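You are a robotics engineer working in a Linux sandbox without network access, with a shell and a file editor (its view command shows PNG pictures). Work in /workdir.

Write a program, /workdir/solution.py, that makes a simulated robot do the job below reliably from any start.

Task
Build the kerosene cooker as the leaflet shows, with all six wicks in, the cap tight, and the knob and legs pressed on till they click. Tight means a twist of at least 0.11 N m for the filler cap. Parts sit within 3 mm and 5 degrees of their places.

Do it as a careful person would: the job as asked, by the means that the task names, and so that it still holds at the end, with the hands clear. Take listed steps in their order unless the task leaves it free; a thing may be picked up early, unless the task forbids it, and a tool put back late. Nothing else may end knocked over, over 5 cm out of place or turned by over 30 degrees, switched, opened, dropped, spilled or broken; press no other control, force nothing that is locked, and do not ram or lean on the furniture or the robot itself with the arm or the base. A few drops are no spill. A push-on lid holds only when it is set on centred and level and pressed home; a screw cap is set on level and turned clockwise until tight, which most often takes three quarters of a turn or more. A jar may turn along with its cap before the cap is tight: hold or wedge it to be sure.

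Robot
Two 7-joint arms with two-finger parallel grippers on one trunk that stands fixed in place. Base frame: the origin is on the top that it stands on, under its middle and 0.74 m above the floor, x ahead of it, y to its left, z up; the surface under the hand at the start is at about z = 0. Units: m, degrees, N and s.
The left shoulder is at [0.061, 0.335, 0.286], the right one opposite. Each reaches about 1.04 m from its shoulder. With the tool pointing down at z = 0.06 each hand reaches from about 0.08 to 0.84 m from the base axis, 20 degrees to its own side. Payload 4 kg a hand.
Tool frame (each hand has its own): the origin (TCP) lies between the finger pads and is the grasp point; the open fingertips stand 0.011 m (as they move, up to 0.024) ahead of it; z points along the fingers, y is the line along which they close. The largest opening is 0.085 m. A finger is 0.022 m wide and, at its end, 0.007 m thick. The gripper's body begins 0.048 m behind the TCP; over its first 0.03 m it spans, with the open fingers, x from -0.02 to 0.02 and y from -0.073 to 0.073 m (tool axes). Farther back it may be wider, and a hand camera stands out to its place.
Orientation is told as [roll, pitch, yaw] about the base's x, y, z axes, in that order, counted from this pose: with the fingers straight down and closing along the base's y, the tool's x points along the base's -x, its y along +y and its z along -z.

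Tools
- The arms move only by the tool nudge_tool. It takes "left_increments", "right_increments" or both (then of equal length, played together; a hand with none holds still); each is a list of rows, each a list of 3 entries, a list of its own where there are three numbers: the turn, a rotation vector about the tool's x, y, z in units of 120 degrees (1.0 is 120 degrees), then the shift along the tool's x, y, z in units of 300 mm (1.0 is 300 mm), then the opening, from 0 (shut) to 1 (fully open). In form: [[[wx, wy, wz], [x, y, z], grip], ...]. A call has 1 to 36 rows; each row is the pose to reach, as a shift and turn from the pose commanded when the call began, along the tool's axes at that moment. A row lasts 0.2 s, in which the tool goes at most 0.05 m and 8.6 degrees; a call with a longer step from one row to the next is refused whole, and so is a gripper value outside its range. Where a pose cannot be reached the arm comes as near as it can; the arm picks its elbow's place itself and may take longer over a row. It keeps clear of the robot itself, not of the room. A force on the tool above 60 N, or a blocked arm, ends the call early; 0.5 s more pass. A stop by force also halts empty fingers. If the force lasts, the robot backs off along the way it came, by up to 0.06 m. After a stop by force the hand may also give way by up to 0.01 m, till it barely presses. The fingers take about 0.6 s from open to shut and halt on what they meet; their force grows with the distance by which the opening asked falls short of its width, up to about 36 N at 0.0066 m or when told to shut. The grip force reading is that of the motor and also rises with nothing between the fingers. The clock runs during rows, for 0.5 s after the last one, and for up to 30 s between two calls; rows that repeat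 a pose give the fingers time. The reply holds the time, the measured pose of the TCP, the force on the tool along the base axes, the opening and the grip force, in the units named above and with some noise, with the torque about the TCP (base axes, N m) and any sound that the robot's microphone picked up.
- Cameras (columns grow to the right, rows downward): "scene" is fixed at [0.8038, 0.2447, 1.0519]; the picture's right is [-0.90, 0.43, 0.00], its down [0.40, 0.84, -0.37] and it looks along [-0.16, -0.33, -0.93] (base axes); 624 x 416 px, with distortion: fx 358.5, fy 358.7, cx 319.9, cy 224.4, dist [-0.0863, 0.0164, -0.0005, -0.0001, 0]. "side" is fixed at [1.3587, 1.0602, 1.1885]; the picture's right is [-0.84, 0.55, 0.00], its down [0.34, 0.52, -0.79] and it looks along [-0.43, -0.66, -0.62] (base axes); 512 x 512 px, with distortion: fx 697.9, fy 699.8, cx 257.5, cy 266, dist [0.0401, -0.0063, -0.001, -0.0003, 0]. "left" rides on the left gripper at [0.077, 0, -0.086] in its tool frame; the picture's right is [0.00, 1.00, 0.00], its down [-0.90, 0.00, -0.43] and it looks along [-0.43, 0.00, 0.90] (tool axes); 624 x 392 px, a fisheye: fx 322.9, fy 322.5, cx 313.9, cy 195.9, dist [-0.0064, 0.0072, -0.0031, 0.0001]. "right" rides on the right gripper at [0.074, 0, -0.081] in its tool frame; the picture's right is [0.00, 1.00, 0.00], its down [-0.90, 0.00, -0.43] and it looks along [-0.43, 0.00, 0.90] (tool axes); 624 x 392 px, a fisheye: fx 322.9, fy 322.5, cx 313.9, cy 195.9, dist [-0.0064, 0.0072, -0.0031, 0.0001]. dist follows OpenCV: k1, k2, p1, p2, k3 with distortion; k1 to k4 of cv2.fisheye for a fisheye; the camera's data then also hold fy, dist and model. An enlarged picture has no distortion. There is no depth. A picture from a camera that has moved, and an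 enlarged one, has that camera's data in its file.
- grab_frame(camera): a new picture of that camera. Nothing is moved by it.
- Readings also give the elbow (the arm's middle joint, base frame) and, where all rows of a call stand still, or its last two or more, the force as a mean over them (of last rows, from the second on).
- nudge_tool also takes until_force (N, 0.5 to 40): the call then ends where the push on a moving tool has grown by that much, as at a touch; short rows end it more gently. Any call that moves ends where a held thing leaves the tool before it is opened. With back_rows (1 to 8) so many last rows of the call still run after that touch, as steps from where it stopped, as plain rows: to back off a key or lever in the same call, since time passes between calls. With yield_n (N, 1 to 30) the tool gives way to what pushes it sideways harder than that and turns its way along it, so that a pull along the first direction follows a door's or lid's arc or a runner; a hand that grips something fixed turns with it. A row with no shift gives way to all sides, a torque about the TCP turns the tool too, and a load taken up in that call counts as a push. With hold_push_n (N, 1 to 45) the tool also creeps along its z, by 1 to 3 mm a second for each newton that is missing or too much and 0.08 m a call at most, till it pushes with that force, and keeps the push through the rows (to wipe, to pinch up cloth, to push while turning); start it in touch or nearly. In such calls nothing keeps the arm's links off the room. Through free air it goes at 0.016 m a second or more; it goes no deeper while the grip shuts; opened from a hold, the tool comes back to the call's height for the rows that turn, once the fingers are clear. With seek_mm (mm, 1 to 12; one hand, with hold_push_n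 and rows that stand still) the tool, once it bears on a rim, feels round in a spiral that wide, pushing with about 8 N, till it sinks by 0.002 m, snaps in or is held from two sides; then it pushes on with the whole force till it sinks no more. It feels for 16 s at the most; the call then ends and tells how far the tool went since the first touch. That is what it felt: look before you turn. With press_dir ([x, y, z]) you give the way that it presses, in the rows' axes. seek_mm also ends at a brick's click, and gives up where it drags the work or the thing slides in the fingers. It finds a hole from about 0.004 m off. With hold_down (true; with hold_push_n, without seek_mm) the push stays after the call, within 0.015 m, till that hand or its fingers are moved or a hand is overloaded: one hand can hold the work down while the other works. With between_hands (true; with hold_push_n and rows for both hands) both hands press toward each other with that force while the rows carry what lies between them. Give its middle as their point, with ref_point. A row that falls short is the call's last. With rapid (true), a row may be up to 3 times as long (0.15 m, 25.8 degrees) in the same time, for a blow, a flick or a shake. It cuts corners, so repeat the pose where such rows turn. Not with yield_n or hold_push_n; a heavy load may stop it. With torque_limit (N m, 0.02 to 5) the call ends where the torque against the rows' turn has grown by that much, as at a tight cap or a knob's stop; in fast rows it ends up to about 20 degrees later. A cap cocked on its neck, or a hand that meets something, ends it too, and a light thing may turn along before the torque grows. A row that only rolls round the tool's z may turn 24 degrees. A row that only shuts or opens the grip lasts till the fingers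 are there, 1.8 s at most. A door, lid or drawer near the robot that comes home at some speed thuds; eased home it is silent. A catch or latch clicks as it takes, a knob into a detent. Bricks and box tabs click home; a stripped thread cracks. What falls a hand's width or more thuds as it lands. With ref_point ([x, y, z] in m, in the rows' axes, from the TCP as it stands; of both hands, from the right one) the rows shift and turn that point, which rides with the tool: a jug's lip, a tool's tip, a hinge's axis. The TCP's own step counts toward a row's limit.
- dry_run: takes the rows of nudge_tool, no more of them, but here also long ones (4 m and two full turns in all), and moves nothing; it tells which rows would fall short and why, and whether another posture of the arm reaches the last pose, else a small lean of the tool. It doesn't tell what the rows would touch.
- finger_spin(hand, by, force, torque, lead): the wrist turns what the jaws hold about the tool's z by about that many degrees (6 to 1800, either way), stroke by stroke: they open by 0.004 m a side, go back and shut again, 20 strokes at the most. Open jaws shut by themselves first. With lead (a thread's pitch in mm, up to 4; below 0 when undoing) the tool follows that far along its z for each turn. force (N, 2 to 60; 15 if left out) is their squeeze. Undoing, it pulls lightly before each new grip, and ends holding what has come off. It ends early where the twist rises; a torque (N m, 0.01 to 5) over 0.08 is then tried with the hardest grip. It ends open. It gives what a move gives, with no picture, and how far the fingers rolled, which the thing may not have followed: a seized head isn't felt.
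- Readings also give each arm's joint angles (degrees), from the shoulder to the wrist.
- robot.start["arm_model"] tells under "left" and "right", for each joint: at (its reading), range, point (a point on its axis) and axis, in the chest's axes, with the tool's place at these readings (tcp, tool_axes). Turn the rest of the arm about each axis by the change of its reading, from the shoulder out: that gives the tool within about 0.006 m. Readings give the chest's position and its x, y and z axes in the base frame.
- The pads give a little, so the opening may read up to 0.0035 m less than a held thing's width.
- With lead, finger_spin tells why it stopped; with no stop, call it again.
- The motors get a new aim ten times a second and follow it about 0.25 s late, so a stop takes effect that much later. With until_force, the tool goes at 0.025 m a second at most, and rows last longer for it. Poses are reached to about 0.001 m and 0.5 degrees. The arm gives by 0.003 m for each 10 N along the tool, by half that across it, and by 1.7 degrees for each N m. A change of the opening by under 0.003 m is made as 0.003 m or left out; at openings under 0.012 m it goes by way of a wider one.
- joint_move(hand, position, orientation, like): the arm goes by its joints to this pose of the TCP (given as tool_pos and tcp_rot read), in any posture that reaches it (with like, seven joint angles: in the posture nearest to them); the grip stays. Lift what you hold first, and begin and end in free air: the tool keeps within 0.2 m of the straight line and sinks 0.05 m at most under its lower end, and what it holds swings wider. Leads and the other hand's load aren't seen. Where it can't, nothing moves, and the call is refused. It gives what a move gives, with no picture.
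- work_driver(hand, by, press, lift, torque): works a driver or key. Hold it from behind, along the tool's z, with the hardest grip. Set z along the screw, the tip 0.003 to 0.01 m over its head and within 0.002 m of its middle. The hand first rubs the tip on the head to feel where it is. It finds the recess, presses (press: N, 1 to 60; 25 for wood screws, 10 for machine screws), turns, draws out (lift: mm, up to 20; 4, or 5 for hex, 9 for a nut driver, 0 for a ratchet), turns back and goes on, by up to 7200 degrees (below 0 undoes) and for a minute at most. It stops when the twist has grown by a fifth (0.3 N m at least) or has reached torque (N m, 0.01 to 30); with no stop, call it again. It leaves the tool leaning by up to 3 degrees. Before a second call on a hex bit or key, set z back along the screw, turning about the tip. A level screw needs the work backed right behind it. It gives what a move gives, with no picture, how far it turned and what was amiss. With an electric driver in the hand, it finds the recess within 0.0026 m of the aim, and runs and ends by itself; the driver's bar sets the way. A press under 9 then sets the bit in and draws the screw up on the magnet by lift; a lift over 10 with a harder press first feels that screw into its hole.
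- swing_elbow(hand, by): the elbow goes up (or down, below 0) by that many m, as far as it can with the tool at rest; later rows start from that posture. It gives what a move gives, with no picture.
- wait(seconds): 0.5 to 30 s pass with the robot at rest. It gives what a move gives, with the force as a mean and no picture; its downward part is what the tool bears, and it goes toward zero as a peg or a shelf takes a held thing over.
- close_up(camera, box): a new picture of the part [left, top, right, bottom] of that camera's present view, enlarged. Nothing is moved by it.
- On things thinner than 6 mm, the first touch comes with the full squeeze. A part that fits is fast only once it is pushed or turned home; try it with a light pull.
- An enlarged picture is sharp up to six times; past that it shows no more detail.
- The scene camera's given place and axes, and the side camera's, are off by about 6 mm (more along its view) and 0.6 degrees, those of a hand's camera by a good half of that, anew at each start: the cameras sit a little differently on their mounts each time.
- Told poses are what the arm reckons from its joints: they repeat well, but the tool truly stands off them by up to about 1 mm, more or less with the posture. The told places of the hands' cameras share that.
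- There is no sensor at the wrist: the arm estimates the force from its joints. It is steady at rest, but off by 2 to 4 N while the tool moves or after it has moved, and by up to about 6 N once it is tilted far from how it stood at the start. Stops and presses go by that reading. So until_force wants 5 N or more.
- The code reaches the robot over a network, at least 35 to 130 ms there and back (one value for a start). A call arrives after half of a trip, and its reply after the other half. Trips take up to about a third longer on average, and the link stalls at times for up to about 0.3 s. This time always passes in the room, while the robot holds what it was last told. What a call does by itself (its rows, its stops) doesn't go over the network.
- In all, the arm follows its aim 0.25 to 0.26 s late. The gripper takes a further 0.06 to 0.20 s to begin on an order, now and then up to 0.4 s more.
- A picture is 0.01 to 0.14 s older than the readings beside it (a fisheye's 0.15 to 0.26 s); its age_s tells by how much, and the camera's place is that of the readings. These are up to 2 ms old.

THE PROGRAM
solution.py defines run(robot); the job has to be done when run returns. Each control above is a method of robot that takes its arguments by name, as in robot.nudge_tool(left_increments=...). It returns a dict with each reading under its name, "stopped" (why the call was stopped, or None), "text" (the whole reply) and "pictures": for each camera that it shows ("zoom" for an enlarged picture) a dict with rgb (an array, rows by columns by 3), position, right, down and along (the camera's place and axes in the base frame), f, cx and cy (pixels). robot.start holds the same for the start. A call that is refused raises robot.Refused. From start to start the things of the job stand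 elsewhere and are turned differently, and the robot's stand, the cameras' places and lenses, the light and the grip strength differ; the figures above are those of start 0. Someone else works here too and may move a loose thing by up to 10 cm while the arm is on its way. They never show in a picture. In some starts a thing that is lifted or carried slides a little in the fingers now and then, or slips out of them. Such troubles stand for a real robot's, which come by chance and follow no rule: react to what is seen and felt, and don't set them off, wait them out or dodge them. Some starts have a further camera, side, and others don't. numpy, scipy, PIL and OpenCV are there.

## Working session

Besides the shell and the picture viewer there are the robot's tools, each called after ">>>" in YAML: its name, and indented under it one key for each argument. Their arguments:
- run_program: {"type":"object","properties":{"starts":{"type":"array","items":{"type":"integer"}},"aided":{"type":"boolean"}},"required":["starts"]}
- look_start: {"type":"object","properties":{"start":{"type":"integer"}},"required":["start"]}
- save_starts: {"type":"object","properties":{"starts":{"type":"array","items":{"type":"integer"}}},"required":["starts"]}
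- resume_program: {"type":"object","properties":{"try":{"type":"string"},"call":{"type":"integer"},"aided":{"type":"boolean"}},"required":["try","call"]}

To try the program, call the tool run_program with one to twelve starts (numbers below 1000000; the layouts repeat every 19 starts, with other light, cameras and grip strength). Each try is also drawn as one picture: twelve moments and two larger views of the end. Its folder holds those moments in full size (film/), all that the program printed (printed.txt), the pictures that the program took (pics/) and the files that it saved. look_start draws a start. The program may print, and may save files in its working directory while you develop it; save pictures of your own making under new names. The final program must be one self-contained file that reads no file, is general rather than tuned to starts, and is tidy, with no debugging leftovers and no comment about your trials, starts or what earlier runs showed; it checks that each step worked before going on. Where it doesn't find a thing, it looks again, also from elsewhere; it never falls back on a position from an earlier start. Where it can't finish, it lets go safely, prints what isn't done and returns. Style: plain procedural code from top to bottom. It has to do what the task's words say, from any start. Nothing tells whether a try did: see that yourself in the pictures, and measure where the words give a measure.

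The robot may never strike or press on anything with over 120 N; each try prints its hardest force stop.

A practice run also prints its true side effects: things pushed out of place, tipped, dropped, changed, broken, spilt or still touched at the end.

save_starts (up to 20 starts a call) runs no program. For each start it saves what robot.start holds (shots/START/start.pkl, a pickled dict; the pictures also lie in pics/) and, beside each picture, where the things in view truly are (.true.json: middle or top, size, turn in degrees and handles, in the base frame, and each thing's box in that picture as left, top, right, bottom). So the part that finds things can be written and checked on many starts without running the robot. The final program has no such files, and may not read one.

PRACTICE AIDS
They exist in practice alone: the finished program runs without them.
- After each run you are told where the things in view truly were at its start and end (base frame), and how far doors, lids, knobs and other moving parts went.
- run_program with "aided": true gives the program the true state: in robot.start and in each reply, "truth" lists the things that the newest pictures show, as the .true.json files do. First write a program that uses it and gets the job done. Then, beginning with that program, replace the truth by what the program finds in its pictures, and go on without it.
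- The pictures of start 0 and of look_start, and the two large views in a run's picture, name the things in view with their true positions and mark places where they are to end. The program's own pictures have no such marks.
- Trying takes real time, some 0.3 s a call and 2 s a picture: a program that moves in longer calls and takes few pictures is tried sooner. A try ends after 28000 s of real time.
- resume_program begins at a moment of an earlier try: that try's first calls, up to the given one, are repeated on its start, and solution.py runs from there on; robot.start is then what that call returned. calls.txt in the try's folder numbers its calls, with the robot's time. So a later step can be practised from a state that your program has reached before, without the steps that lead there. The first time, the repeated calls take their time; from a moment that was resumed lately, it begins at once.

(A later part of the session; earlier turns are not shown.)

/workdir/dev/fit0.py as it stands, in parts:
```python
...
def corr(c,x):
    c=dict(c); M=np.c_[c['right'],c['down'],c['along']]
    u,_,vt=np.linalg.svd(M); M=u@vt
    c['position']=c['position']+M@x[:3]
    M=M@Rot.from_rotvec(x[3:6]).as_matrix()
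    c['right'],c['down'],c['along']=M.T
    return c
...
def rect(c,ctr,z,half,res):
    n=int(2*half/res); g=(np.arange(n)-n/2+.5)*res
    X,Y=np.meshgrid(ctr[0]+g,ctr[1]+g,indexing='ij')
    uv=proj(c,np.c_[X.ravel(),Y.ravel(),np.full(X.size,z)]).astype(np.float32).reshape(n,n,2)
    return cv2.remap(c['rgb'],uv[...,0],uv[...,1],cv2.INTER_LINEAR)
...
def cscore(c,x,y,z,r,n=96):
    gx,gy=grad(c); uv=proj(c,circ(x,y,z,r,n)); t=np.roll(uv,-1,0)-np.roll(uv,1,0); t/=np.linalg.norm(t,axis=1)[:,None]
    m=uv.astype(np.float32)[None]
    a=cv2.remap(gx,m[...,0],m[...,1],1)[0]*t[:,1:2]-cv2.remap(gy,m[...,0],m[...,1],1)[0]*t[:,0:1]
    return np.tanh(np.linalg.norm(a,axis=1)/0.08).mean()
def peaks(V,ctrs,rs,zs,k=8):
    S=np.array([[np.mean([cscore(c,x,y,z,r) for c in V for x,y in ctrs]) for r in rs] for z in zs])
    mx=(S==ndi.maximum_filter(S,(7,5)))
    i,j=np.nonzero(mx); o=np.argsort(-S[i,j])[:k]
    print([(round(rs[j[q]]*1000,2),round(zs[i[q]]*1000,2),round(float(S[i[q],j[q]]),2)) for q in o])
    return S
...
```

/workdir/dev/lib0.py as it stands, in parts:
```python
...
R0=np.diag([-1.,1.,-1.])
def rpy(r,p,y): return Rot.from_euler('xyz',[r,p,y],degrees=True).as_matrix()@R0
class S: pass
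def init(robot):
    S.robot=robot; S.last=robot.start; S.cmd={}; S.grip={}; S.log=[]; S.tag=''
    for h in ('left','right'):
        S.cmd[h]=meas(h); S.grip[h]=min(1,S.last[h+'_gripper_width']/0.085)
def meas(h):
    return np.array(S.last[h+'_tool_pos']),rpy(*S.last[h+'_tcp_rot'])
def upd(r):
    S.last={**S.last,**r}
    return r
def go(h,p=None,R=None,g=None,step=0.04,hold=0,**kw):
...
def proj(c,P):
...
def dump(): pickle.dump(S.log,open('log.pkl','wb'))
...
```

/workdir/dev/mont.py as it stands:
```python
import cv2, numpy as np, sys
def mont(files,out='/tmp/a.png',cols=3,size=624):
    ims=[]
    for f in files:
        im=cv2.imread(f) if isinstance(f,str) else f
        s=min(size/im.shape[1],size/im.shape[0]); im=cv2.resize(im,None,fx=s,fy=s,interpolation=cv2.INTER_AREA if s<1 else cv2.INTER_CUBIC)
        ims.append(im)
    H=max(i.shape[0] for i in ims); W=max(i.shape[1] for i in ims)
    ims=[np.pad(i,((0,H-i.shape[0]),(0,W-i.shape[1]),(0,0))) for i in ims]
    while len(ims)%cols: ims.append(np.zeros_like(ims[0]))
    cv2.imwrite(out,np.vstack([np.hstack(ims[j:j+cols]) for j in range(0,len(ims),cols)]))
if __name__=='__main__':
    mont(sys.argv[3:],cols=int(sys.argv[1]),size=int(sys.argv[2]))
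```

View /tmp/a.png

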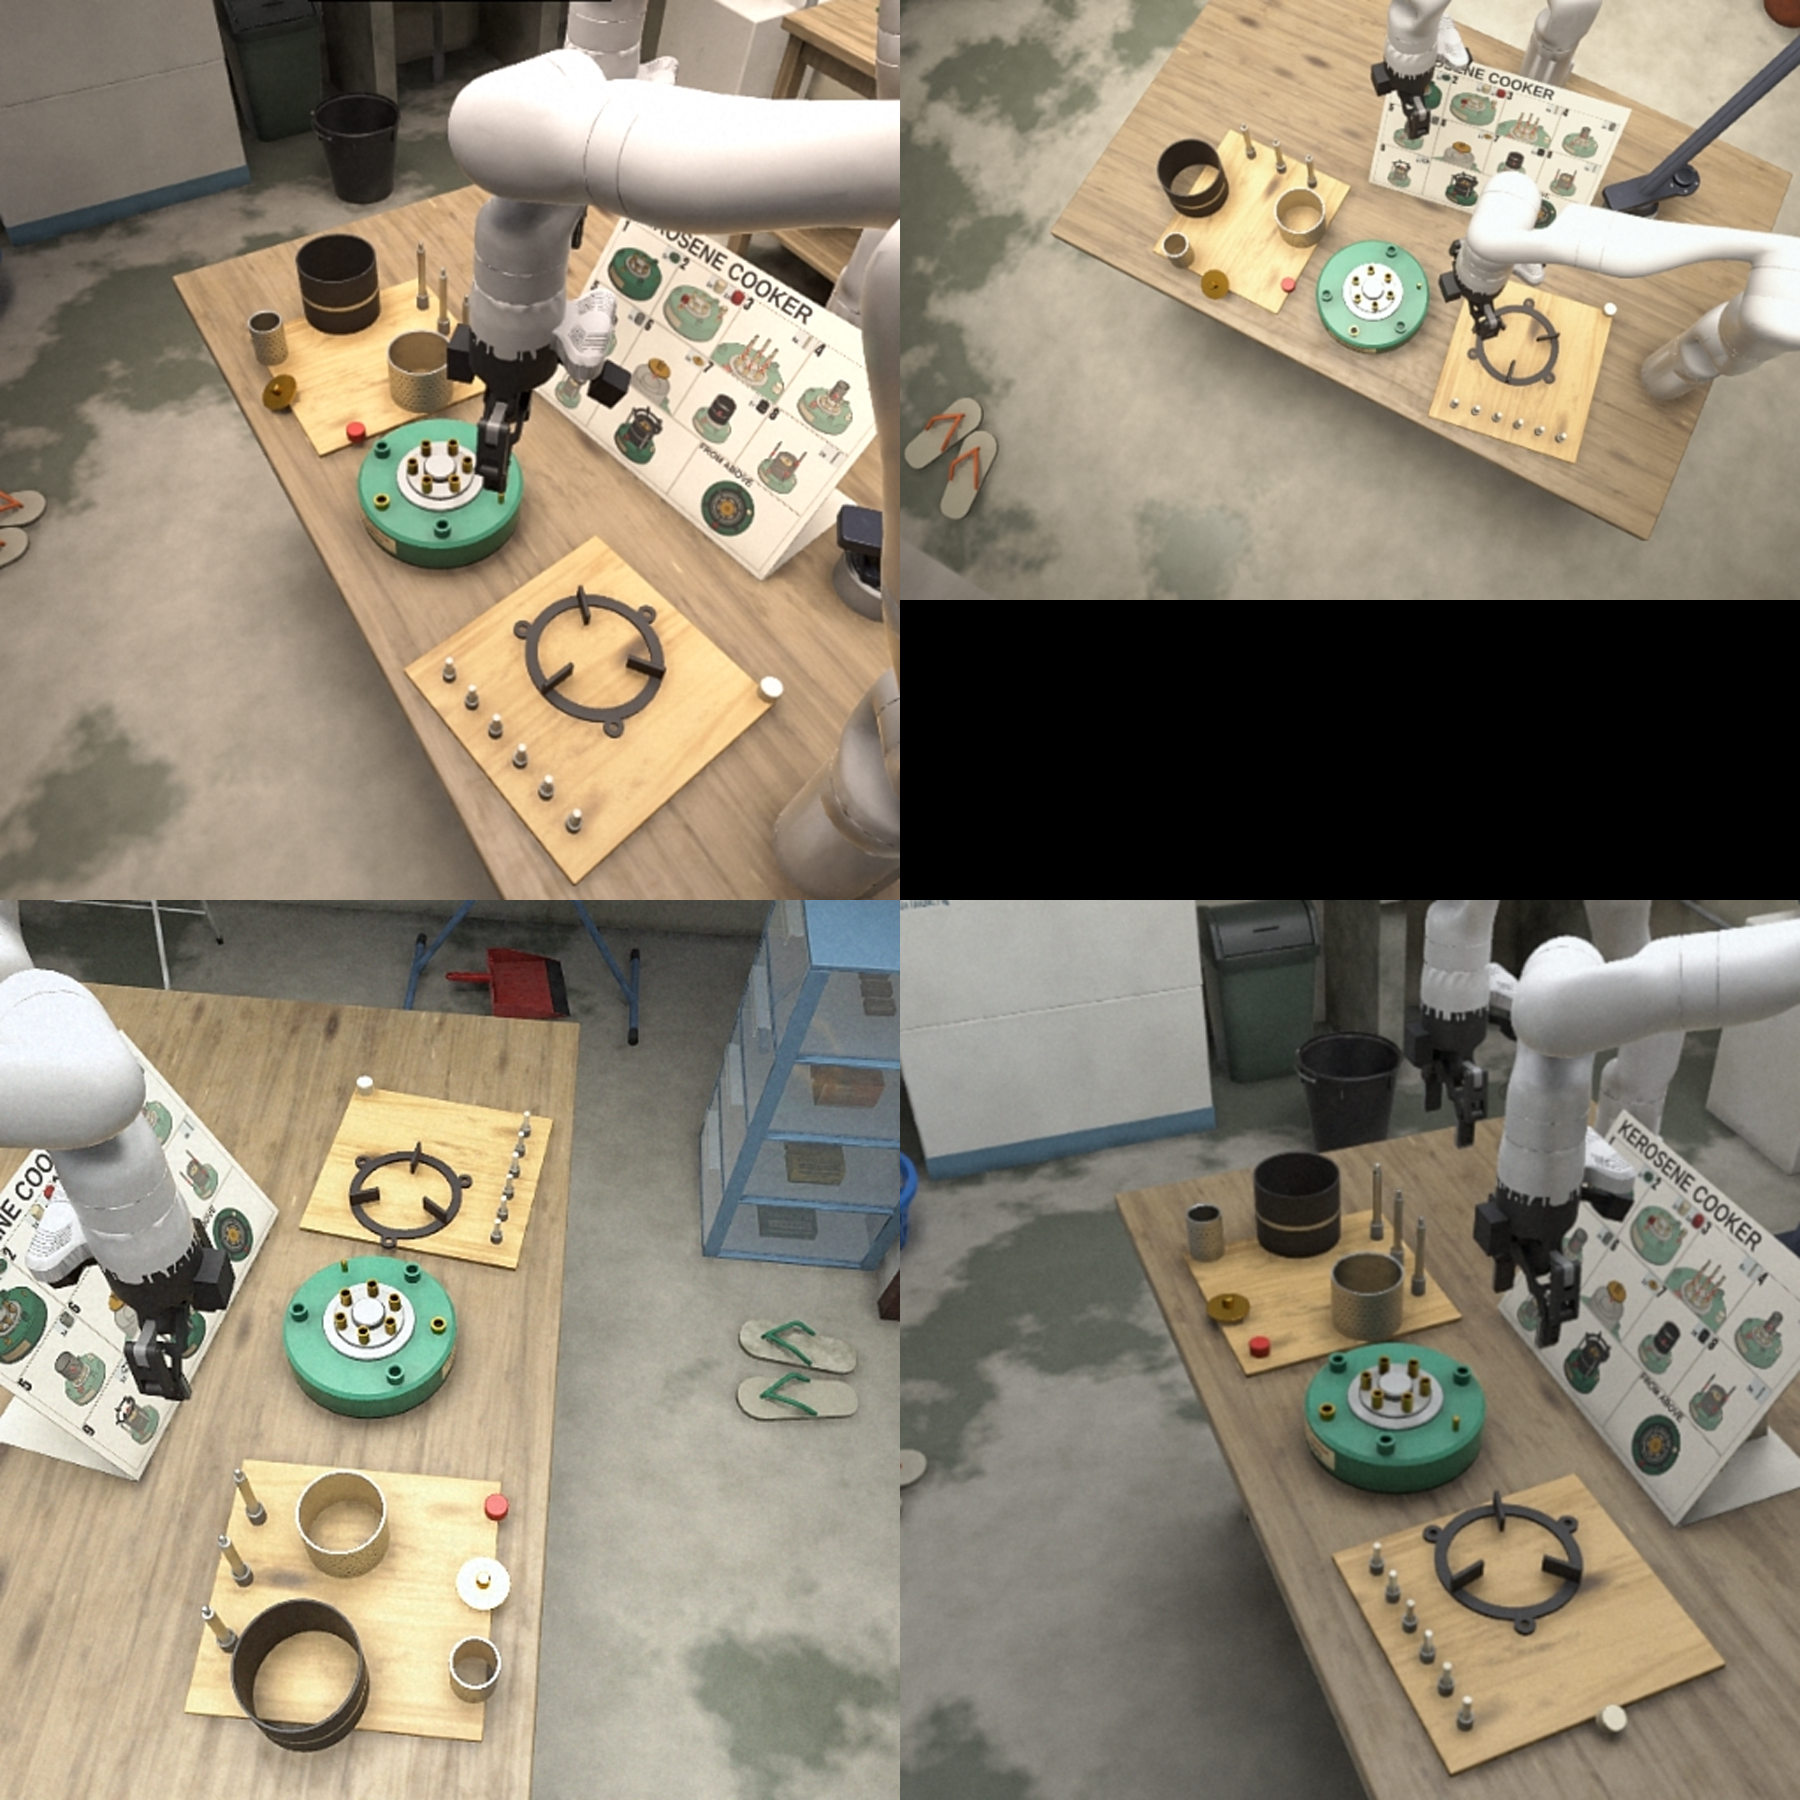

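```bash
cd /workdir; cat > dev/kin0.py <<'E'
def Rz(a): c,s=np.cos(a),np.sin(a); return np.array([[c,-s,0],[s,c,0],[0,0,1.]])
def Ry(a): c,s=np.cos(a),np.sin(a); return np.array([[c,0,s],[0,1.,0],[-s,0,c]])
SG={'left':np.array([-1,1,1,1,1,1,1]),'right':np.array([1,1,-1,1,-1,1,-1])}
L1,L2,L3=0.4208,0.3143,0.3095
def shoulder(h): return np.array([0.06,0.33 if h=='left' else -0.33,0.2857])
def fk(h,q):
    a=np.radians(q)*SG[h]
    A=Rz(a[0])@Ry(a[1]); e=shoulder(h)+A[:,2]*L1
    B=A@Rz(a[2])@Ry(a[3]); w=e+B[:,2]*L2
    C=B@Rz(a[4])@Ry(a[5])@Rz(a[6]+np.pi)
    return w+C[:,2]*L3,C,e,w
def ik(h,p,R,sw):
    s=shoulder(h); w=p-R[:,2]*L3; v=w-s; d=np.linalg.norm(v)
    if d>L1+L2-0.004: return None
    u=v/d; up=np.array([0,0,1.])-u*u[2]; up/=np.linalg.norm(up)
    side=np.cross(up,u)*(1 if h=='left' else -1)
    al=(L1**2-L2**2+d*d)/(2*d)
    e=s+u*al+np.sqrt(max(L1**2-al**2,0))*(up*np.cos(np.radians(sw))+side*np.sin(np.radians(sw)))
    z=(e-s)/L1; a1=np.arctan2(z[1],z[0]); a2=np.arccos(z[2])
    if np.cos(a1-np.arctan2(u[1],u[0]))<-0.2: a1,a2=np.arctan2(-z[1],-z[0]),-a2
    A=Rz(a1)@Ry(a2); f=A.T@(w-e)/L2; a3=np.arctan2(f[1],f[0]); a4=np.arccos(np.clip(f[2],-1,1))
    M=(A@Rz(a3)@Ry(a4)).T@R@Rz(np.pi)
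    a5=np.arctan2(M[1,2],M[0,2]); a6=np.arccos(np.clip(M[2,2],-1,1)); a7=np.arctan2(M[2,1],-M[2,0])
    return np.degrees([a1,a2,a3,a4,a5,a6,a7])*SG[h]
def swivel(h,q):
    _,_,e,w=fk(h,q); s=shoulder(h); u=(w-s)/np.linalg.norm(w-s); up=np.array([0,0,1.])-u*u[2]; up/=np.linalg.norm(up)
    side=np.cross(up,u)*(1 if h=='left' else -1)
    return np.degrees(np.arctan2((e-s)@side,(e-s)@up))
def rep(h):
    q=np.array(S.last[h+'_joint angles']); p,R=meas(h); sw=swivel(h,q)
    print('   q',q,'sw',round(sw,1),'fkerr',np.round((fk(h,q)[0]-p)*1000,1),'ik',None if ik(h,p,R,sw) is None else np.round(ik(h,p,R,sw)-q,1),'t',S.last['time'])
def jgo(h,p,R,sw=10):
    p=np.array(p,float); q=ik(h,p,R,sw)
    e=Rot.from_matrix(R@R0).as_euler('xyz',degrees=True)
    try:
        r=upd(S.robot.joint_move(hand=h,position=list(p),orientation=list(e),like=list(q)))
    except S.robot.Refused as x:
        print('refused',x); return
    S.cmd[h]=(p,R); pm,Rm=meas(h)
    print('jgo',h,np.round(q),np.round((pm-p)*1000,1),np.round(Rot.from_matrix(Rm@R.T).as_rotvec(degrees=True),2),r['stopped']); rep(h)
E
cat > dev/e3.py <<'E'
def run(robot):
    import time
    init(robot)
    rep('left'); rep('right')
    h='right'
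    jgo(h,[0.55,-0.25,0.25],rpy(0,0,180))
    go(h,[0.55,-0.05,0.2]); rep(h)
    go(h,[0.65,-0.35,0.15]); rep(h)
    go(h,[0.55,-0.25,0.2],rpy(0,0,90)); rep(h)
    go(h,[0.55,-0.05,0.2]); rep(h)
    go(h,[0.65,-0.35,0.15]); rep(h)
    go(h,[0.55,-0.25,0.2],rpy(0,0,45)); rep(h)
    go(h,[0.55,-0.25,0.25]); rep(h)
    go(h,[0.55,-0.25,0.2]); rep(h)
    jgo(h,[0.55,-0.25,0.25],rpy(0,0,-90))
    jgo(h,[0.5,-0.45,0.3],rpy(0,0,180))
    h='left'
    c=robot.start['pictures']['scene']
    P=np.array([0.62,0.2,0.4]); v=c['position']-P; v/=np.linalg.norm(v)
    z=np.cross(v,[1,0,0]); z/=np.linalg.norm(z); z*=-np.sign(z[1])
    for ax in ('y','x'):
        if ax=='y':
            R=np.c_[np.cross(v,z),v,z]
        else: R=np.c_[v,np.cross(z,v),z]
        jgo(h,P+z*0.08,R)
        for g in ([1,0] if ax=='y' else [0,0.12,0.3,0.58,1]):
            go(h,g=g,hold=5); S.tag=ax+str(g)
            u,vv=proj(c,P)[0]
            r=upd(robot.close_up(camera='scene',box=[int(u-85),int(vv-57),int(u+85),int(vv+57)])); S.log.append((h,meas(h),r['pictures']['zoom'],S.tag))
    dump()
E
cat dev/lib0.py dev/kin0.py dev/e3.py > solution.py
```

```text
(no output)
```

>>> run_program:
  starts: [8]

```text
start 8: the program ran to its end; ended at 68 s after 27 calls; force stops 0; side effects: none; picture: runs/006_start8/film.png
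truly, at the start (base frame, m): cooker tank middle [0.537, 0.039, 0.044], turned 90.0 degrees; wick middle [0.676, 0.22, 0.029], turned 83.0 degrees; wick middle [0.681, 0.26, 0.029], turned 83.0 degrees; wick middle [0.686, 0.299, 0.029], turned 83.0 degrees; wick middle [0.691, 0.339, 0.029], turned 83.0 degrees; wick middle [0.695, 0.379, 0.029], turned 83.0 degrees; wick middle [0.7, 0.418, 0.029], turned 83.0 degrees; small flame sleeve middle [0.703, -0.351, 0.042], turned -104.0 degrees; wide flame sleeve middle [0.55, -0.217, 0.047], turned 91.0 degrees; heat shield middle [0.54, -0.379, 0.059], turned -167.0 degrees; flame spreader middle [0.704, -0.254, 0.022], turned 34.0 degrees; pan ring middle [0.538, 0.289, 0.023], turned 53.0 degrees; filler cap middle [0.71, -0.166, 0.018], turned -165.0 degrees; wick knob middle [0.458, 0.479, 0.018], turned -146.0 degrees; cooker leg middle [0.449, -0.345, 0.07], turned 91.0 degrees; cooker leg middle [0.448, -0.275, 0.07], turned 91.0 degrees
truly, at the end (base frame, m): cooker tank middle [0.537, 0.039, 0.044], turned 90.0 degrees; wick middle [0.676, 0.22, 0.029], turned 83.0 degrees; wick middle [0.681, 0.26, 0.029], turned 83.0 degrees; wick middle [0.686, 0.299, 0.029], turned 83.0 degrees; wick middle [0.691, 0.339, 0.029], turned 83.0 degrees; wick middle [0.695, 0.379, 0.029], turned 83.0 degrees; wick middle [0.7, 0.418, 0.029], turned 83.0 degrees; small flame sleeve middle [0.703, -0.351, 0.042], turned -104.0 degrees; wide flame sleeve middle [0.55, -0.217, 0.047], turned 91.0 degrees; heat shield middle [0.54, -0.379, 0.059], turned -167.0 degrees; flame spreader middle [0.704, -0.254, 0.022], turned 34.0 degrees; pan ring middle [0.538, 0.289, 0.023], turned 53.0 degrees; filler cap middle [0.71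, -0.166, 0.018], turned -165.0 degrees; wick knob middle [0.458, 0.479, 0.018], turned -146.0 degrees; cooker leg middle [0.449, -0.345, 0.07], turned 91.0 degrees; cooker leg middle [0.448, -0.275, 0.07], turned 91.0 degrees
 -2.6 fkerr [-0.3 -1.   0.9] ik [ 0.1  0.2 -0.  -0.1  0.1  0.1 -0.1] t 20.1
go right [ 0.55 -0.25  0.2 ] err mm [-0.2  0.3  0.3] deg [-0.21 -0.07 -0.3 ] F [1.1, 1.6, 1.8] w 0.085 0.1 None []
   q [  19.3   30.8   15.8   86.    -8.6   64.4 -137.2] sw -8.8 fkerr [-2.8 -1.7  1.7] ik [-0.1  0.4 -0.2 -0.5 -0.1 -0.  -0.1] t 21.9
go right [ 0.55 -0.25  0.25] err mm [-0.5  0.3  0.1] deg [-0.21  0.07 -0.1 ] F [-0.3, -0.4, 2.2] w 0.085 0.1 None []
   q [  19.5   28.2   16.5   80.6   -7.9   72.4 -137.6] sw -8.8 fkerr [-3.  -2.4  1.7] ik [-0.   0.5 -0.2 -0.6 -0.   0.1 -0.2] t 22.9
go right [ 0.55 -0.25  0.2 ] err mm [ 0.4  0.2 -0.2] deg [-0.14  0.14 -0.1 ] F [-0.4, -0.7, 1.0] w 0.085 0.0 None []
   q [  18.1   30.9   14.1   85.6   -7.8   64.5 -137.7] sw -7.9 fkerr [-1.7 -1.6  2.1] ik [-0.   0.4 -0.1 -0.4 -0.   0.  -0.1] t 23.9
jgo right [ -2.  29. -18.  80.   9.  72.  73.] [-0.5 -0.3 -0.2] [-0.2  0.1 -0. ] None
   q [ -2.2  29.5 -18.7  79.5   9.7  72.6  72.9] sw 10.4 fkerr [ 4.1 -0.5 -1.6] ik [-0.1 -0.5 -0.3  0.6 -0.   0.1 -0.2] t 35.3
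jgo right [-30.  22. -22.  82.   8.  78.   8.] [-0.3  0.1 -0.1] [ 0.2 -0.2  0. ] None
   q [-30.9  22.5 -22.9  81.5   8.5  77.6   7.7] sw 10.5 fkerr [ 3.9 -2.7 -1.6] ik [-0.3 -0.6 -0.5  0.7 -0.  -0.  -0.2] t 39.4
jgo left [-17.  47. -13.  77. -77.  91.   6.] [ 0.4 -0.1 -0.4] [ 0.21  0.1  -0.05] None
   q [-17.9  47.8 -14.6  76.  -75.9  90.5   5.6] sw 11.0 fkerr [ 1.9  1.5 -2.6] ik [ 0.  -0.4 -0.1  0.4 -0.1 -0.1 -0.1] t 47.1
go left [0.62   0.12   0.3991] err mm [ 0.4 -0.1 -0.4] deg [ 0.21  0.1  -0.05] F [-3.1, -1.1, 6.0] w 0.085 0.1 None []
go left [0.62   0.12   0.3991] err mm [ 0.4 -0.1 -0.4] deg [ 0.21  0.1  -0.05] F [-3.1, -1.4, 5.8] w 0.0 26.2 None []
jgo left [-17.  47. -13.  77. -77.  91.  96.] [-0.4 -0.2  0.2] [0.04 0.19 0.13] None
   q [-18.5  47.7 -15.6  76.5 -75.6  89.8  95.7] sw 11.7 fkerr [ 2.1  1.6 -2.9] ik [ 0.  -0.4 -0.1  0.3 -0.1 -0.  -0.2] t 56.9
go left [0.62   0.12   0.3991] err mm [-0.4 -0.2  0.1] deg [0.04 0.19 0.13] F [-3.9, -0.5, 4.7] w 0.0 25.7 None []
go left [0.62   0.12   0.3991] err mm [-0.4 -0.2  0.1] deg [0.04 0.19 0.13] F [-4.0, -0.4, 4.5] w 0.0101 0.1 None []
go left [0.62   0.12   0.3991] err mm [-0.4 -0.2  0.1] deg [0.04 0.19 0.13] F [-3.9, -0.3, 4.7] w 0.0261 0.1 None []
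go left [0.62   0.12   0.3991] err mm [-0.4 -0.2  0.1] deg [0.04 0.19 0.13] F [-4.0, -0.4, 4.5] w 0.0499 0.1 None []
go left [0.62   0.12   0.3991] err mm [-0.4 -0.2  0.1] deg [0.04 0.19 0.13] F [-4.0, -0.3, 4.5] w 0.0846 0.0 None []
```

```bash
cd /workdir; d=$(ls -d runs/* | tail -1); head -24 $d/printed.txt | cut -c1-200
```

```text
   q [ -32.5   23.2   16.7   80.3   -6.7   77.4 -130.6] sw -7.9 fkerr [-2.8 -1.1  1.3] ik [-0.1  0.5 -0.3 -0.5  0.   0.1 -0.2] t 0.0
   q [ -8.7  19.2 -44.7  90.4  13.8  76.1 142.2] sw 17.1 fkerr [ 9.   0.9 -2.9] ik [-1.9 -1.  -2.3  1.1 -0.2  0.1 -0.4] t 0.0
jgo right [ -2.  29. -18.  80.   9.  72. -17.] [ 0.   0.  -0.4] [ 0.2  0.1 -0. ] None
   q [ -2.3  29.5 -18.5  79.5   9.2  72.5 -16.7] sw 10.2 fkerr [ 3.7 -0.6 -1.6] ik [-0.1 -0.5 -0.2  0.5 -0.   0.  -0.2] t 8.8
go right [ 0.55 -0.05  0.2 ] err mm [-0.1  0.9  0. ] deg [0.  0.2 0. ] F [-0.2, -0.3, 1.1] w 0.085 0.0 None []
   q [ 20.3  41.1 -18.4  68.7  12.5  72.3 -38.3] sw 12.9 fkerr [ 3.1  0.1 -3.3] ik [-0.  -0.6 -0.2  0.4 -0.1  0.1 -0.1] t 10.6
go right [ 0.65 -0.35  0.15] err mm [ 0.1 -0.3 -0.4] deg [0.2 0.1 0.1] F [1.5, 0.6, 2.9] w 0.085 0.1 None []
   q [-10.6  47.1 -17.6  66.4  13.6  68.5  -6.6] sw 13.3 fkerr [ 2.8 -1.3 -2.4] ik [-0.  -0.5 -0.1  0.6 -0.1 -0.  -0.1] t 13.0
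go right [ 0.55 -0.25  0.2 ] err mm [ 0.1 -0.6  0.5] deg [ 0.   0.  -0.1] F [0.4, -0.6, 1.9] w 0.085 0.0 None []
   q [ 12.1  30.5   4.8  85.7  -2.7  64.  -96.8] sw -2.7 fkerr [-1.4 -1.5  0.1] ik [ 0.1  0.1 -0.  -0.2 -0.   0.  -0.2] t 16.0
go right [ 0.55 -0.05  0.2 ] err mm [ 0.1  0.5 -0.2] deg [-0.2  0.1  0.1] F [0.6, 0.1, 1.0] w 0.085 0.0 None []
   q [  31.4   39.5    3.2   69.3   -2.    71.5 -118.2] sw -2.2 fkerr [-0.2 -1.5  0.1] ik [ 0.1  0.1 -0.  -0.2 -0.  -0.  -0.1] t 17.6
go right [ 0.65 -0.35  0.15] err mm [ 0.4 -0.3  0.3] deg [0.2 0.2 0.2] F [1.2, 1.7, 0.6] w 0.085 0.0 None []
   q [ -0.5  45.6   3.5  66.8  -3.   67.8 -85.8] sw -2.6 fkerr [-0.3 -1.   0.9] ik [ 0.1  0.2 -0.  -0.1  0.1  0.1 -0.1] t 20.1
go right [ 0.55 -0.25  0.2 ] err mm [-0.2  0.3  0.3] deg [-0.21 -0.07 -0.3 ] F [1.1, 1.6, 1.8] w 0.085 0.1 None []
   q [  19.3   30.8   15.8   86.    -8.6   64.4 -137.2] sw -8.8 fkerr [-2.8 -1.7  1.7] ik [-0.1  0.4 -0.2 -0.5 -0.1 -0.  -0.1] t 21.9
go right [ 0.55 -0.25  0.25] err mm [-0.5  0.3  0.1] deg [-0.21  0.07 -0.1 ] F [-0.3, -0.4, 2.2] w 0.085 0.1 None []
   q [  19.5   28.2   16.5   80.6   -7.9   72.4 -137.6] sw -8.8 fkerr [-3.  -2.4  1.7] ik [-0.   0.5 -0.2 -0.6 -0.   0.1 -0.2] t 22.9
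go right [ 0.55 -0.25  0.2 ] err mm [ 0.4  0.2 -0.2] deg [-0.14  0.14 -0.1 ] F [-0.4, -0.7, 1.0] w 0.085 0.0 None []
   q [  18.1   30.9   14.1   85.6   -7.8   64.5 -137.7] sw -7.9 fkerr [-1.7 -1.6  2.1] ik [-0.   0.4 -0.1 -0.4 -0.   0.  -0.1] t 23.9
jgo right [ -2.  29. -18.  80.   9.  72.  73.] [-0.5 -0.3 -0.2] [-0.2  0.1 -0. ] None
   q [ -2.2  29.5 -18.7  79.5   9.7  72.6  72.9] sw 10.4 fkerr [ 4.1 -0.5 -1.6] ik [-0.1 -0.5 -0.3  0.6 -0.   0.1 -0.2] t 35.3
jgo right [-30.  22. -22.  82.   8.  78.   8.] [-0.3  0.1 -0.1] [ 0.2 -0.2  0. ] None
   q [-30.9  22.5 -22.9  81.5   8.5  77.6   7.7] sw 10.5 fkerr [ 3.9 -2.7 -1.6] ik [-0.3 -0.6 -0.5  0.7 -0.  -0.  -0.2] t 39.4
```

```bash
cd /workdir/dev; cat > t3.py <<'E'
from fit0 import *
L=pickle.load(open('/workdir/runs/006_start8/log.pkl','rb'))
ims=[]
for h,(p,R),c,tag in L:
    if tag not in ('y1','y0','x0','x0.3','x0.58','x1'): continue
    res=0.0005
    a=np.arange(-0.13,0.13,res); z=np.arange(-0.24,0.04,res)
    Z,A=np.meshgrid(z,a,indexing='ij')
    P=p+Z[...,None]*R[:,2]+A[...,None]*R[:,0 if tag[0]=='y' else 1]
    uv=proj(c,P.reshape(-1,3)).astype(np.float32).reshape(*Z.shape,2)
    im=cv2.remap(c['rgb'],uv[...,0],uv[...,1],cv2.INTER_CUBIC)[...,::-1].copy()
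    im=(255*(im/255.)**0.6).astype(np.uint8)
    for k in range(-12,13,2):
        x=int((k/100+0.13)/res); im[::4,x]=(255,0,0); cv2.putText(im,str(k),(x-8,12),0,0.4,(0,0,255))
    for k in range(-22,4,2):
        y=int((k/100+0.24)/res); im[y,::4]=(255,0,0); cv2.putText(im,str(k),(0,y),0,0.4,(0,0,255))
    ims.append(im)
mont(ims,cols=3,size=620)
E
python3 t3.py
```

```text
(no output)
```

View /tmp/a.png

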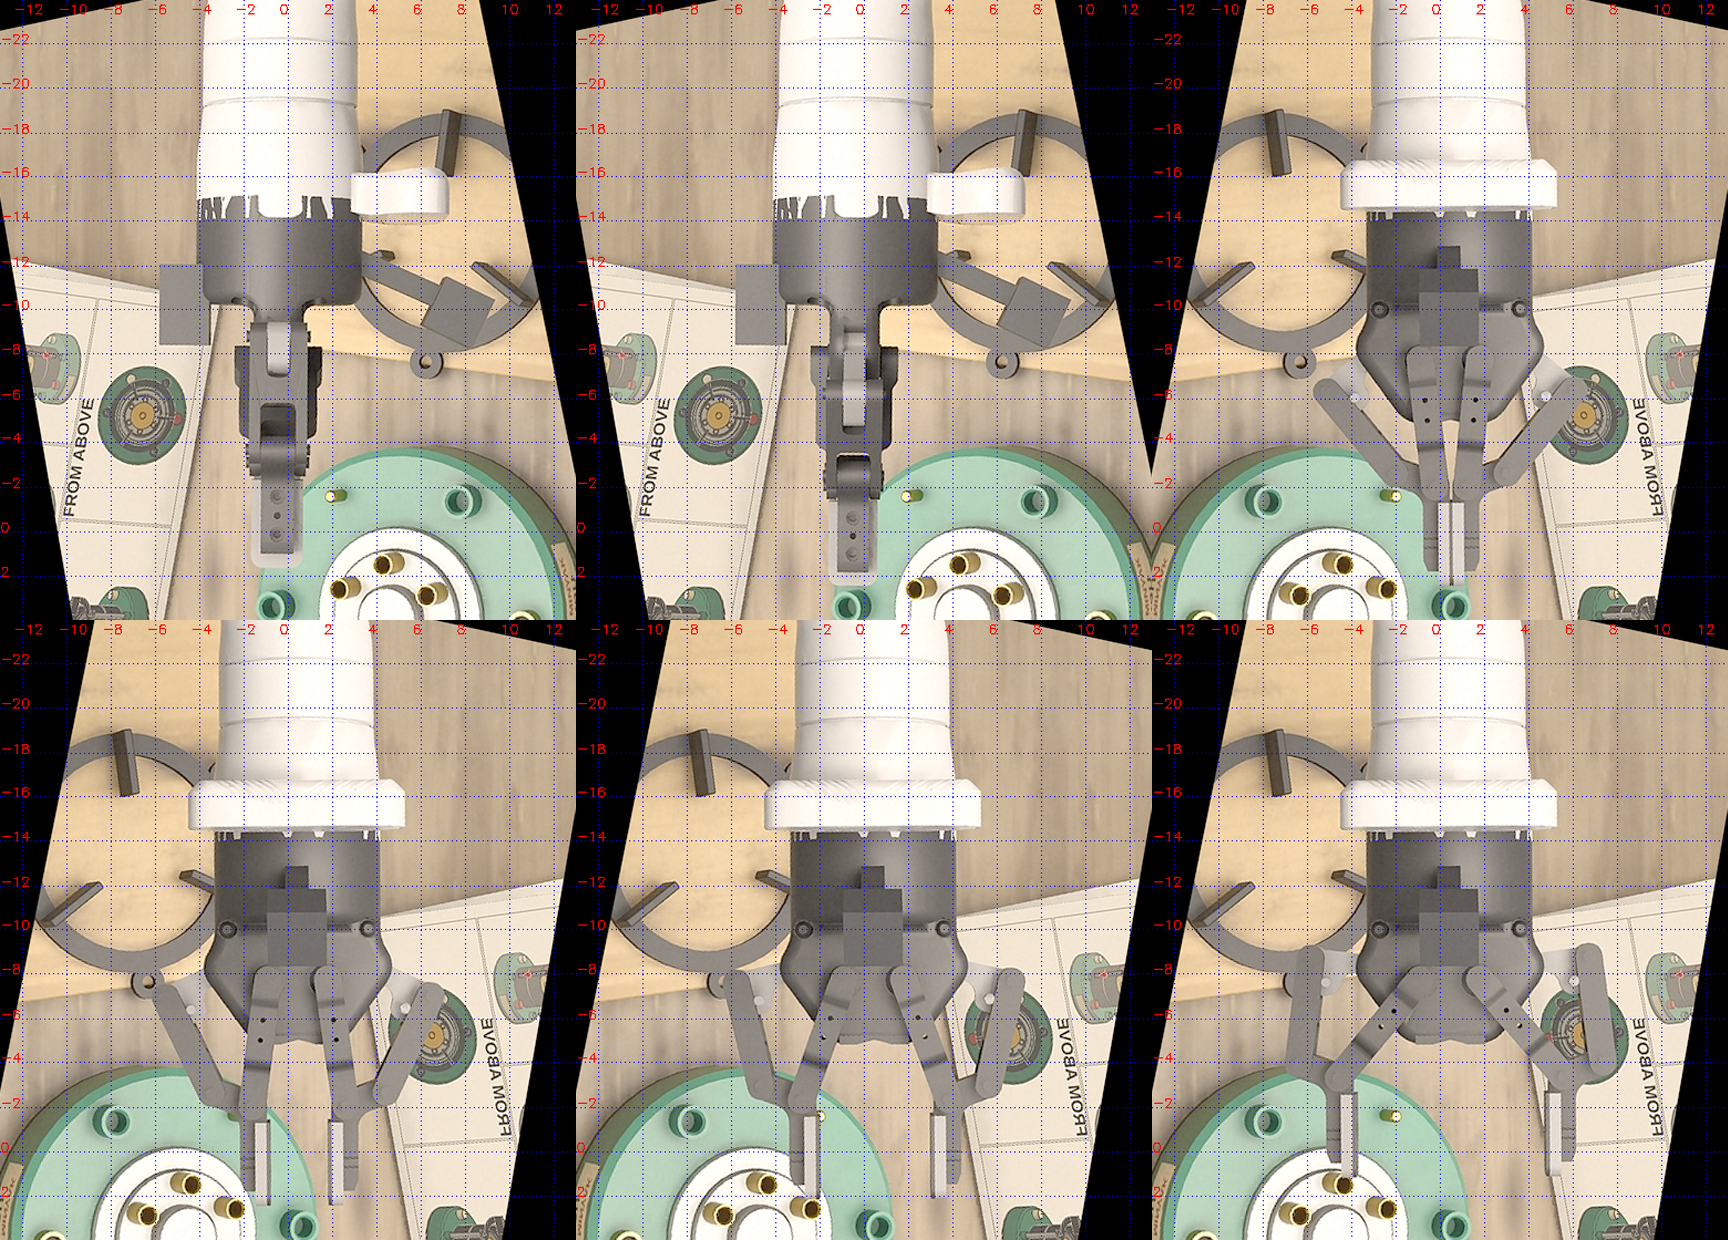

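```bash
cd /workdir
cd dev; cat > t4.py <<'E'
from fit0 import *
from scipy.optimize import minimize
L=pickle.load(open('/workdir/runs/005_start8/log.pkl','rb'))
x=np.load('/tmp/x.npy')
def cen(V,C,z,r,free=True):
    best=max((np.mean([cscore(c,C[0]+a,C[1]+b,z+dz,r,48) for c in V]),a,b,dz) for a in np.arange(-.004,.004,.0004) for b in np.arange(-.004,.004,.0004) for dz in np.arange(-.003,.0031,.001))
    s=minimize(lambda p:-np.mean([cscore(c,p[0]/1000,p[1]/1000,p[2]/1000,p[3]/1000) for c in V]),np.array([C[0]+best[1],C[1]+best[2],z+best[3],r])*1000,method='Nelder-Mead',options=dict(initial_simplex=np.array([C[0]+best[1],C[1]+best[2],z+best[3],r])*1000+np.vstack([np.zeros(4),np.eye(4)*.2])))
    print(np.round(s.x,2),round(s.fun,2)); return s.x/1000
for n,C,z,r,rs,zs in [('filler cap',(.71,-.166),.026,.0115,(.009,.015),(.006,.03)),('flame spreader',(.704,-.254),.035,.0065,(.004,.031),(.008,.038)),('small flame sleeve',(.703,-.351),.074,.024,(.019,.026),(.006,.078)),('wide flame sleeve',(.55,-.217),.084,.046,(.04,.049),(.006,.088)),('heat shield',(.54,-.379),.109,.06,(.054,.062),(.006,.112)),('cooker leg',(.448,-.275),.119,.006,(.0015,.012),(.006,.134)),('wick knob',(.458,.479),.027,.010,(.009,.013),(.004,.033)),('wick',(.676,.22),.049,.003,(.002,.009),(.004,.055))]:
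    V=[corr(l[2],x) if l[0]=='right' else l[2] for l in L if l[3]==n]
    print(n); p=cen(V,C,z,r)
    peaks(V,[p[:2]],np.arange(*rs,.0001 if rs[1]-rs[0]<.015 else .0002),np.arange(*zs,.00025),9)
E
time python3 t4.py
```

```text
filler cap
[ 709.45 -165.49   25.75   12.05] -0.79
[(13.0, 24.5, 0.89), (12.0, 25.75, 0.78), (13.6, 9.25, 0.51), (12.2, 7.25, 0.33), (14.9, 17.75, 0.32), (14.6, 12.5, 0.3), (13.5, 13.75, 0.3), (14.9, 14.5, 0.29), (14.2, 28.25, 0.29)]
flame spreader
[ 703.86 -253.62   32.07    6.46] -0.72
[(6.4, 32.0, 0.72), (29.4, 12.5, 0.65), (6.0, 30.75, 0.64), (7.6, 28.75, 0.64), (7.2, 27.0, 0.58), (29.6, 17.25, 0.56), (7.8, 19.0, 0.47), (8.4, 20.0, 0.47), (28.4, 18.0, 0.46)]
small flame sleeve
[ 700.95 -350.78   75.25   24.08] -0.71
[(22.0, 75.0, 0.73), (21.5, 73.0, 0.71), (24.1, 75.25, 0.7), (23.3, 72.25, 0.58), (19.9, 14.5, 0.37), (19.5, 16.0, 0.37), (19.0, 17.5, 0.36), (22.3, 7.0, 0.34), (24.8, 66.5, 0.34)]
wide flame sleeve
[ 548.4  -216.41   84.8    46.07] -0.72
[(44.1, 84.75, 0.82), (43.8, 82.5, 0.82), (43.1, 84.0, 0.77), (46.1, 84.75, 0.72), (45.5, 81.25, 0.68), (43.0, 10.75, 0.39), (47.9, 75.75, 0.38), (47.3, 77.0, 0.38), (48.9, 79.5, 0.36)]
heat shield
[ 538.78 -378.71  108.42   60.14] -0.86
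[(58.1, 107.25, 0.92), (60.1, 108.5, 0.86), (58.2, 109.75, 0.79), (60.4, 106.5, 0.75), (60.1, 105.25, 0.65), (58.4, 6.0, 0.6), (57.5, 7.75, 0.55), (60.8, 10.25, 0.55), (60.9, 101.0, 0.5)]
cooker leg
[ 447.36 -274.19  116.15    5.86] -0.78
[(2.0, 127.75, 0.93), (2.3, 129.75, 0.84), (1.8, 129.5, 0.81), (5.9, 116.25, 0.78), (2.8, 127.5, 0.77), (3.3, 127.5, 0.76), (3.6, 117.0, 0.71), (2.7, 113.5, 0.69), (3.0, 125.25, 0.64)]
wick knob
[457.98 478.63  27.69  10.39] -0.48
[(11.3, 26.75, 0.63), (10.4, 27.75, 0.46), (10.7, 27.25, 0.43), (12.2, 27.5, 0.39), (11.5, 10.25, 0.37), (11.0, 29.25, 0.37), (10.7, 30.75, 0.36), (12.7, 26.0, 0.32), (11.6, 29.75, 0.31)]
wick
[676.41 219.25  50.8    2.87] -0.4
[(3.9, 24.0, 0.57), (3.7, 23.0, 0.55), (4.3, 26.0, 0.54), (4.5, 24.25, 0.53), (3.8, 49.75, 0.52), (5.3, 25.25, 0.5), (2.4, 20.25, 0.49), (4.8, 27.0, 0.47), (7.5, 25.25, 0.44)]
real	0m36.890s
user	0m36.661s
sys	0m0.280s
```

```bash
cd /workdir/dev; cat > t5.py <<'E'
from fit0 import *
L=pickle.load(open('/workdir/runs/005_start8/log.pkl','rb'))
V=[l[2] for l in L if l[3]=='pan ring']
from scipy.optimize import minimize
ims=[]
for c in V[:1]:
  for z in (0.014,0.036):
    im=rect(c,(0.538,0.289),z,0.11,0.00025)[...,::-1].copy()
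    im=(255*(im/255.)**0.6).astype(np.uint8)
    for k in range(-10,11):
        x=int((k/100+0.11)/0.00025); im[::6,x]=(255,0,0); im[x,::6]=(255,0,0); cv2.putText(im,str(k),(x-8,12),0,0.4,(0,0,255));cv2.putText(im,str(k),(0,x),0,0.4,(0,0,255))
    ims.append(im)
mont(ims,cols=2,size=880)
s=minimize(lambda p:-np.mean([cscore(c,*(p/1000)) for c in V]),[538,289,14,76],method='Powell'); print(s.x,s.fun)
peaks(V,[s.x[:2]/1000],np.arange(.055,.085,.0002),np.arange(.005,.02,.0005),6)
# leaflet corners
import json
def und(c,uv):
    K=np.array([[c['f'],0,c['cx']],[0,c.get('fy',c['f']),c['cy']],[0,0,1]])
    p=cv2.undistortPoints(np.array([[uv]],float),K,np.array(c.get('dist',[0]*5),float))[0,0]
    return p[0]*c['right']+p[1]*c['down']+c['along']
E
python3 t5.py; cd ..; python3 - <<'E'
import sys; sys.path.insert(0,'dev')
from fit0 import *
ims=[]
for s in (8,1,3,13,15,10):
    c=pickle.load(open(f'shots/{s}/start.pkl','rb'))['pictures']['scene']
    im=rect(c,(0.4,0),0.0,0.72,0.00225)[...,::-1].copy()
    for k in range(-7,8):
        x=int((k/10+0.72)/0.00225); im[::4,x]=(255,0,0); im[x,::4]=(255,0,0); cv2.putText(im,str(k),(x-8,12),0,0.4,(0,0,255));cv2.putText(im,str(k+4),(0,x),0,0.4,(0,0,255))
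    ims.append(im)
mont(ims,out='/tmp/b.png',cols=3,size=640)
E
```

```text
[546.53962354 283.90144684  12.893839    77.48714855] -0.8547836674306639
[(63.6, 13.5, 0.88), (62.8, 10.5, 0.85), (77.6, 13.0, 0.85), (58.2, 17.5, 0.48), (56.8, 19.5, 0.46), (85.0, 6.5, 0.28)]
```

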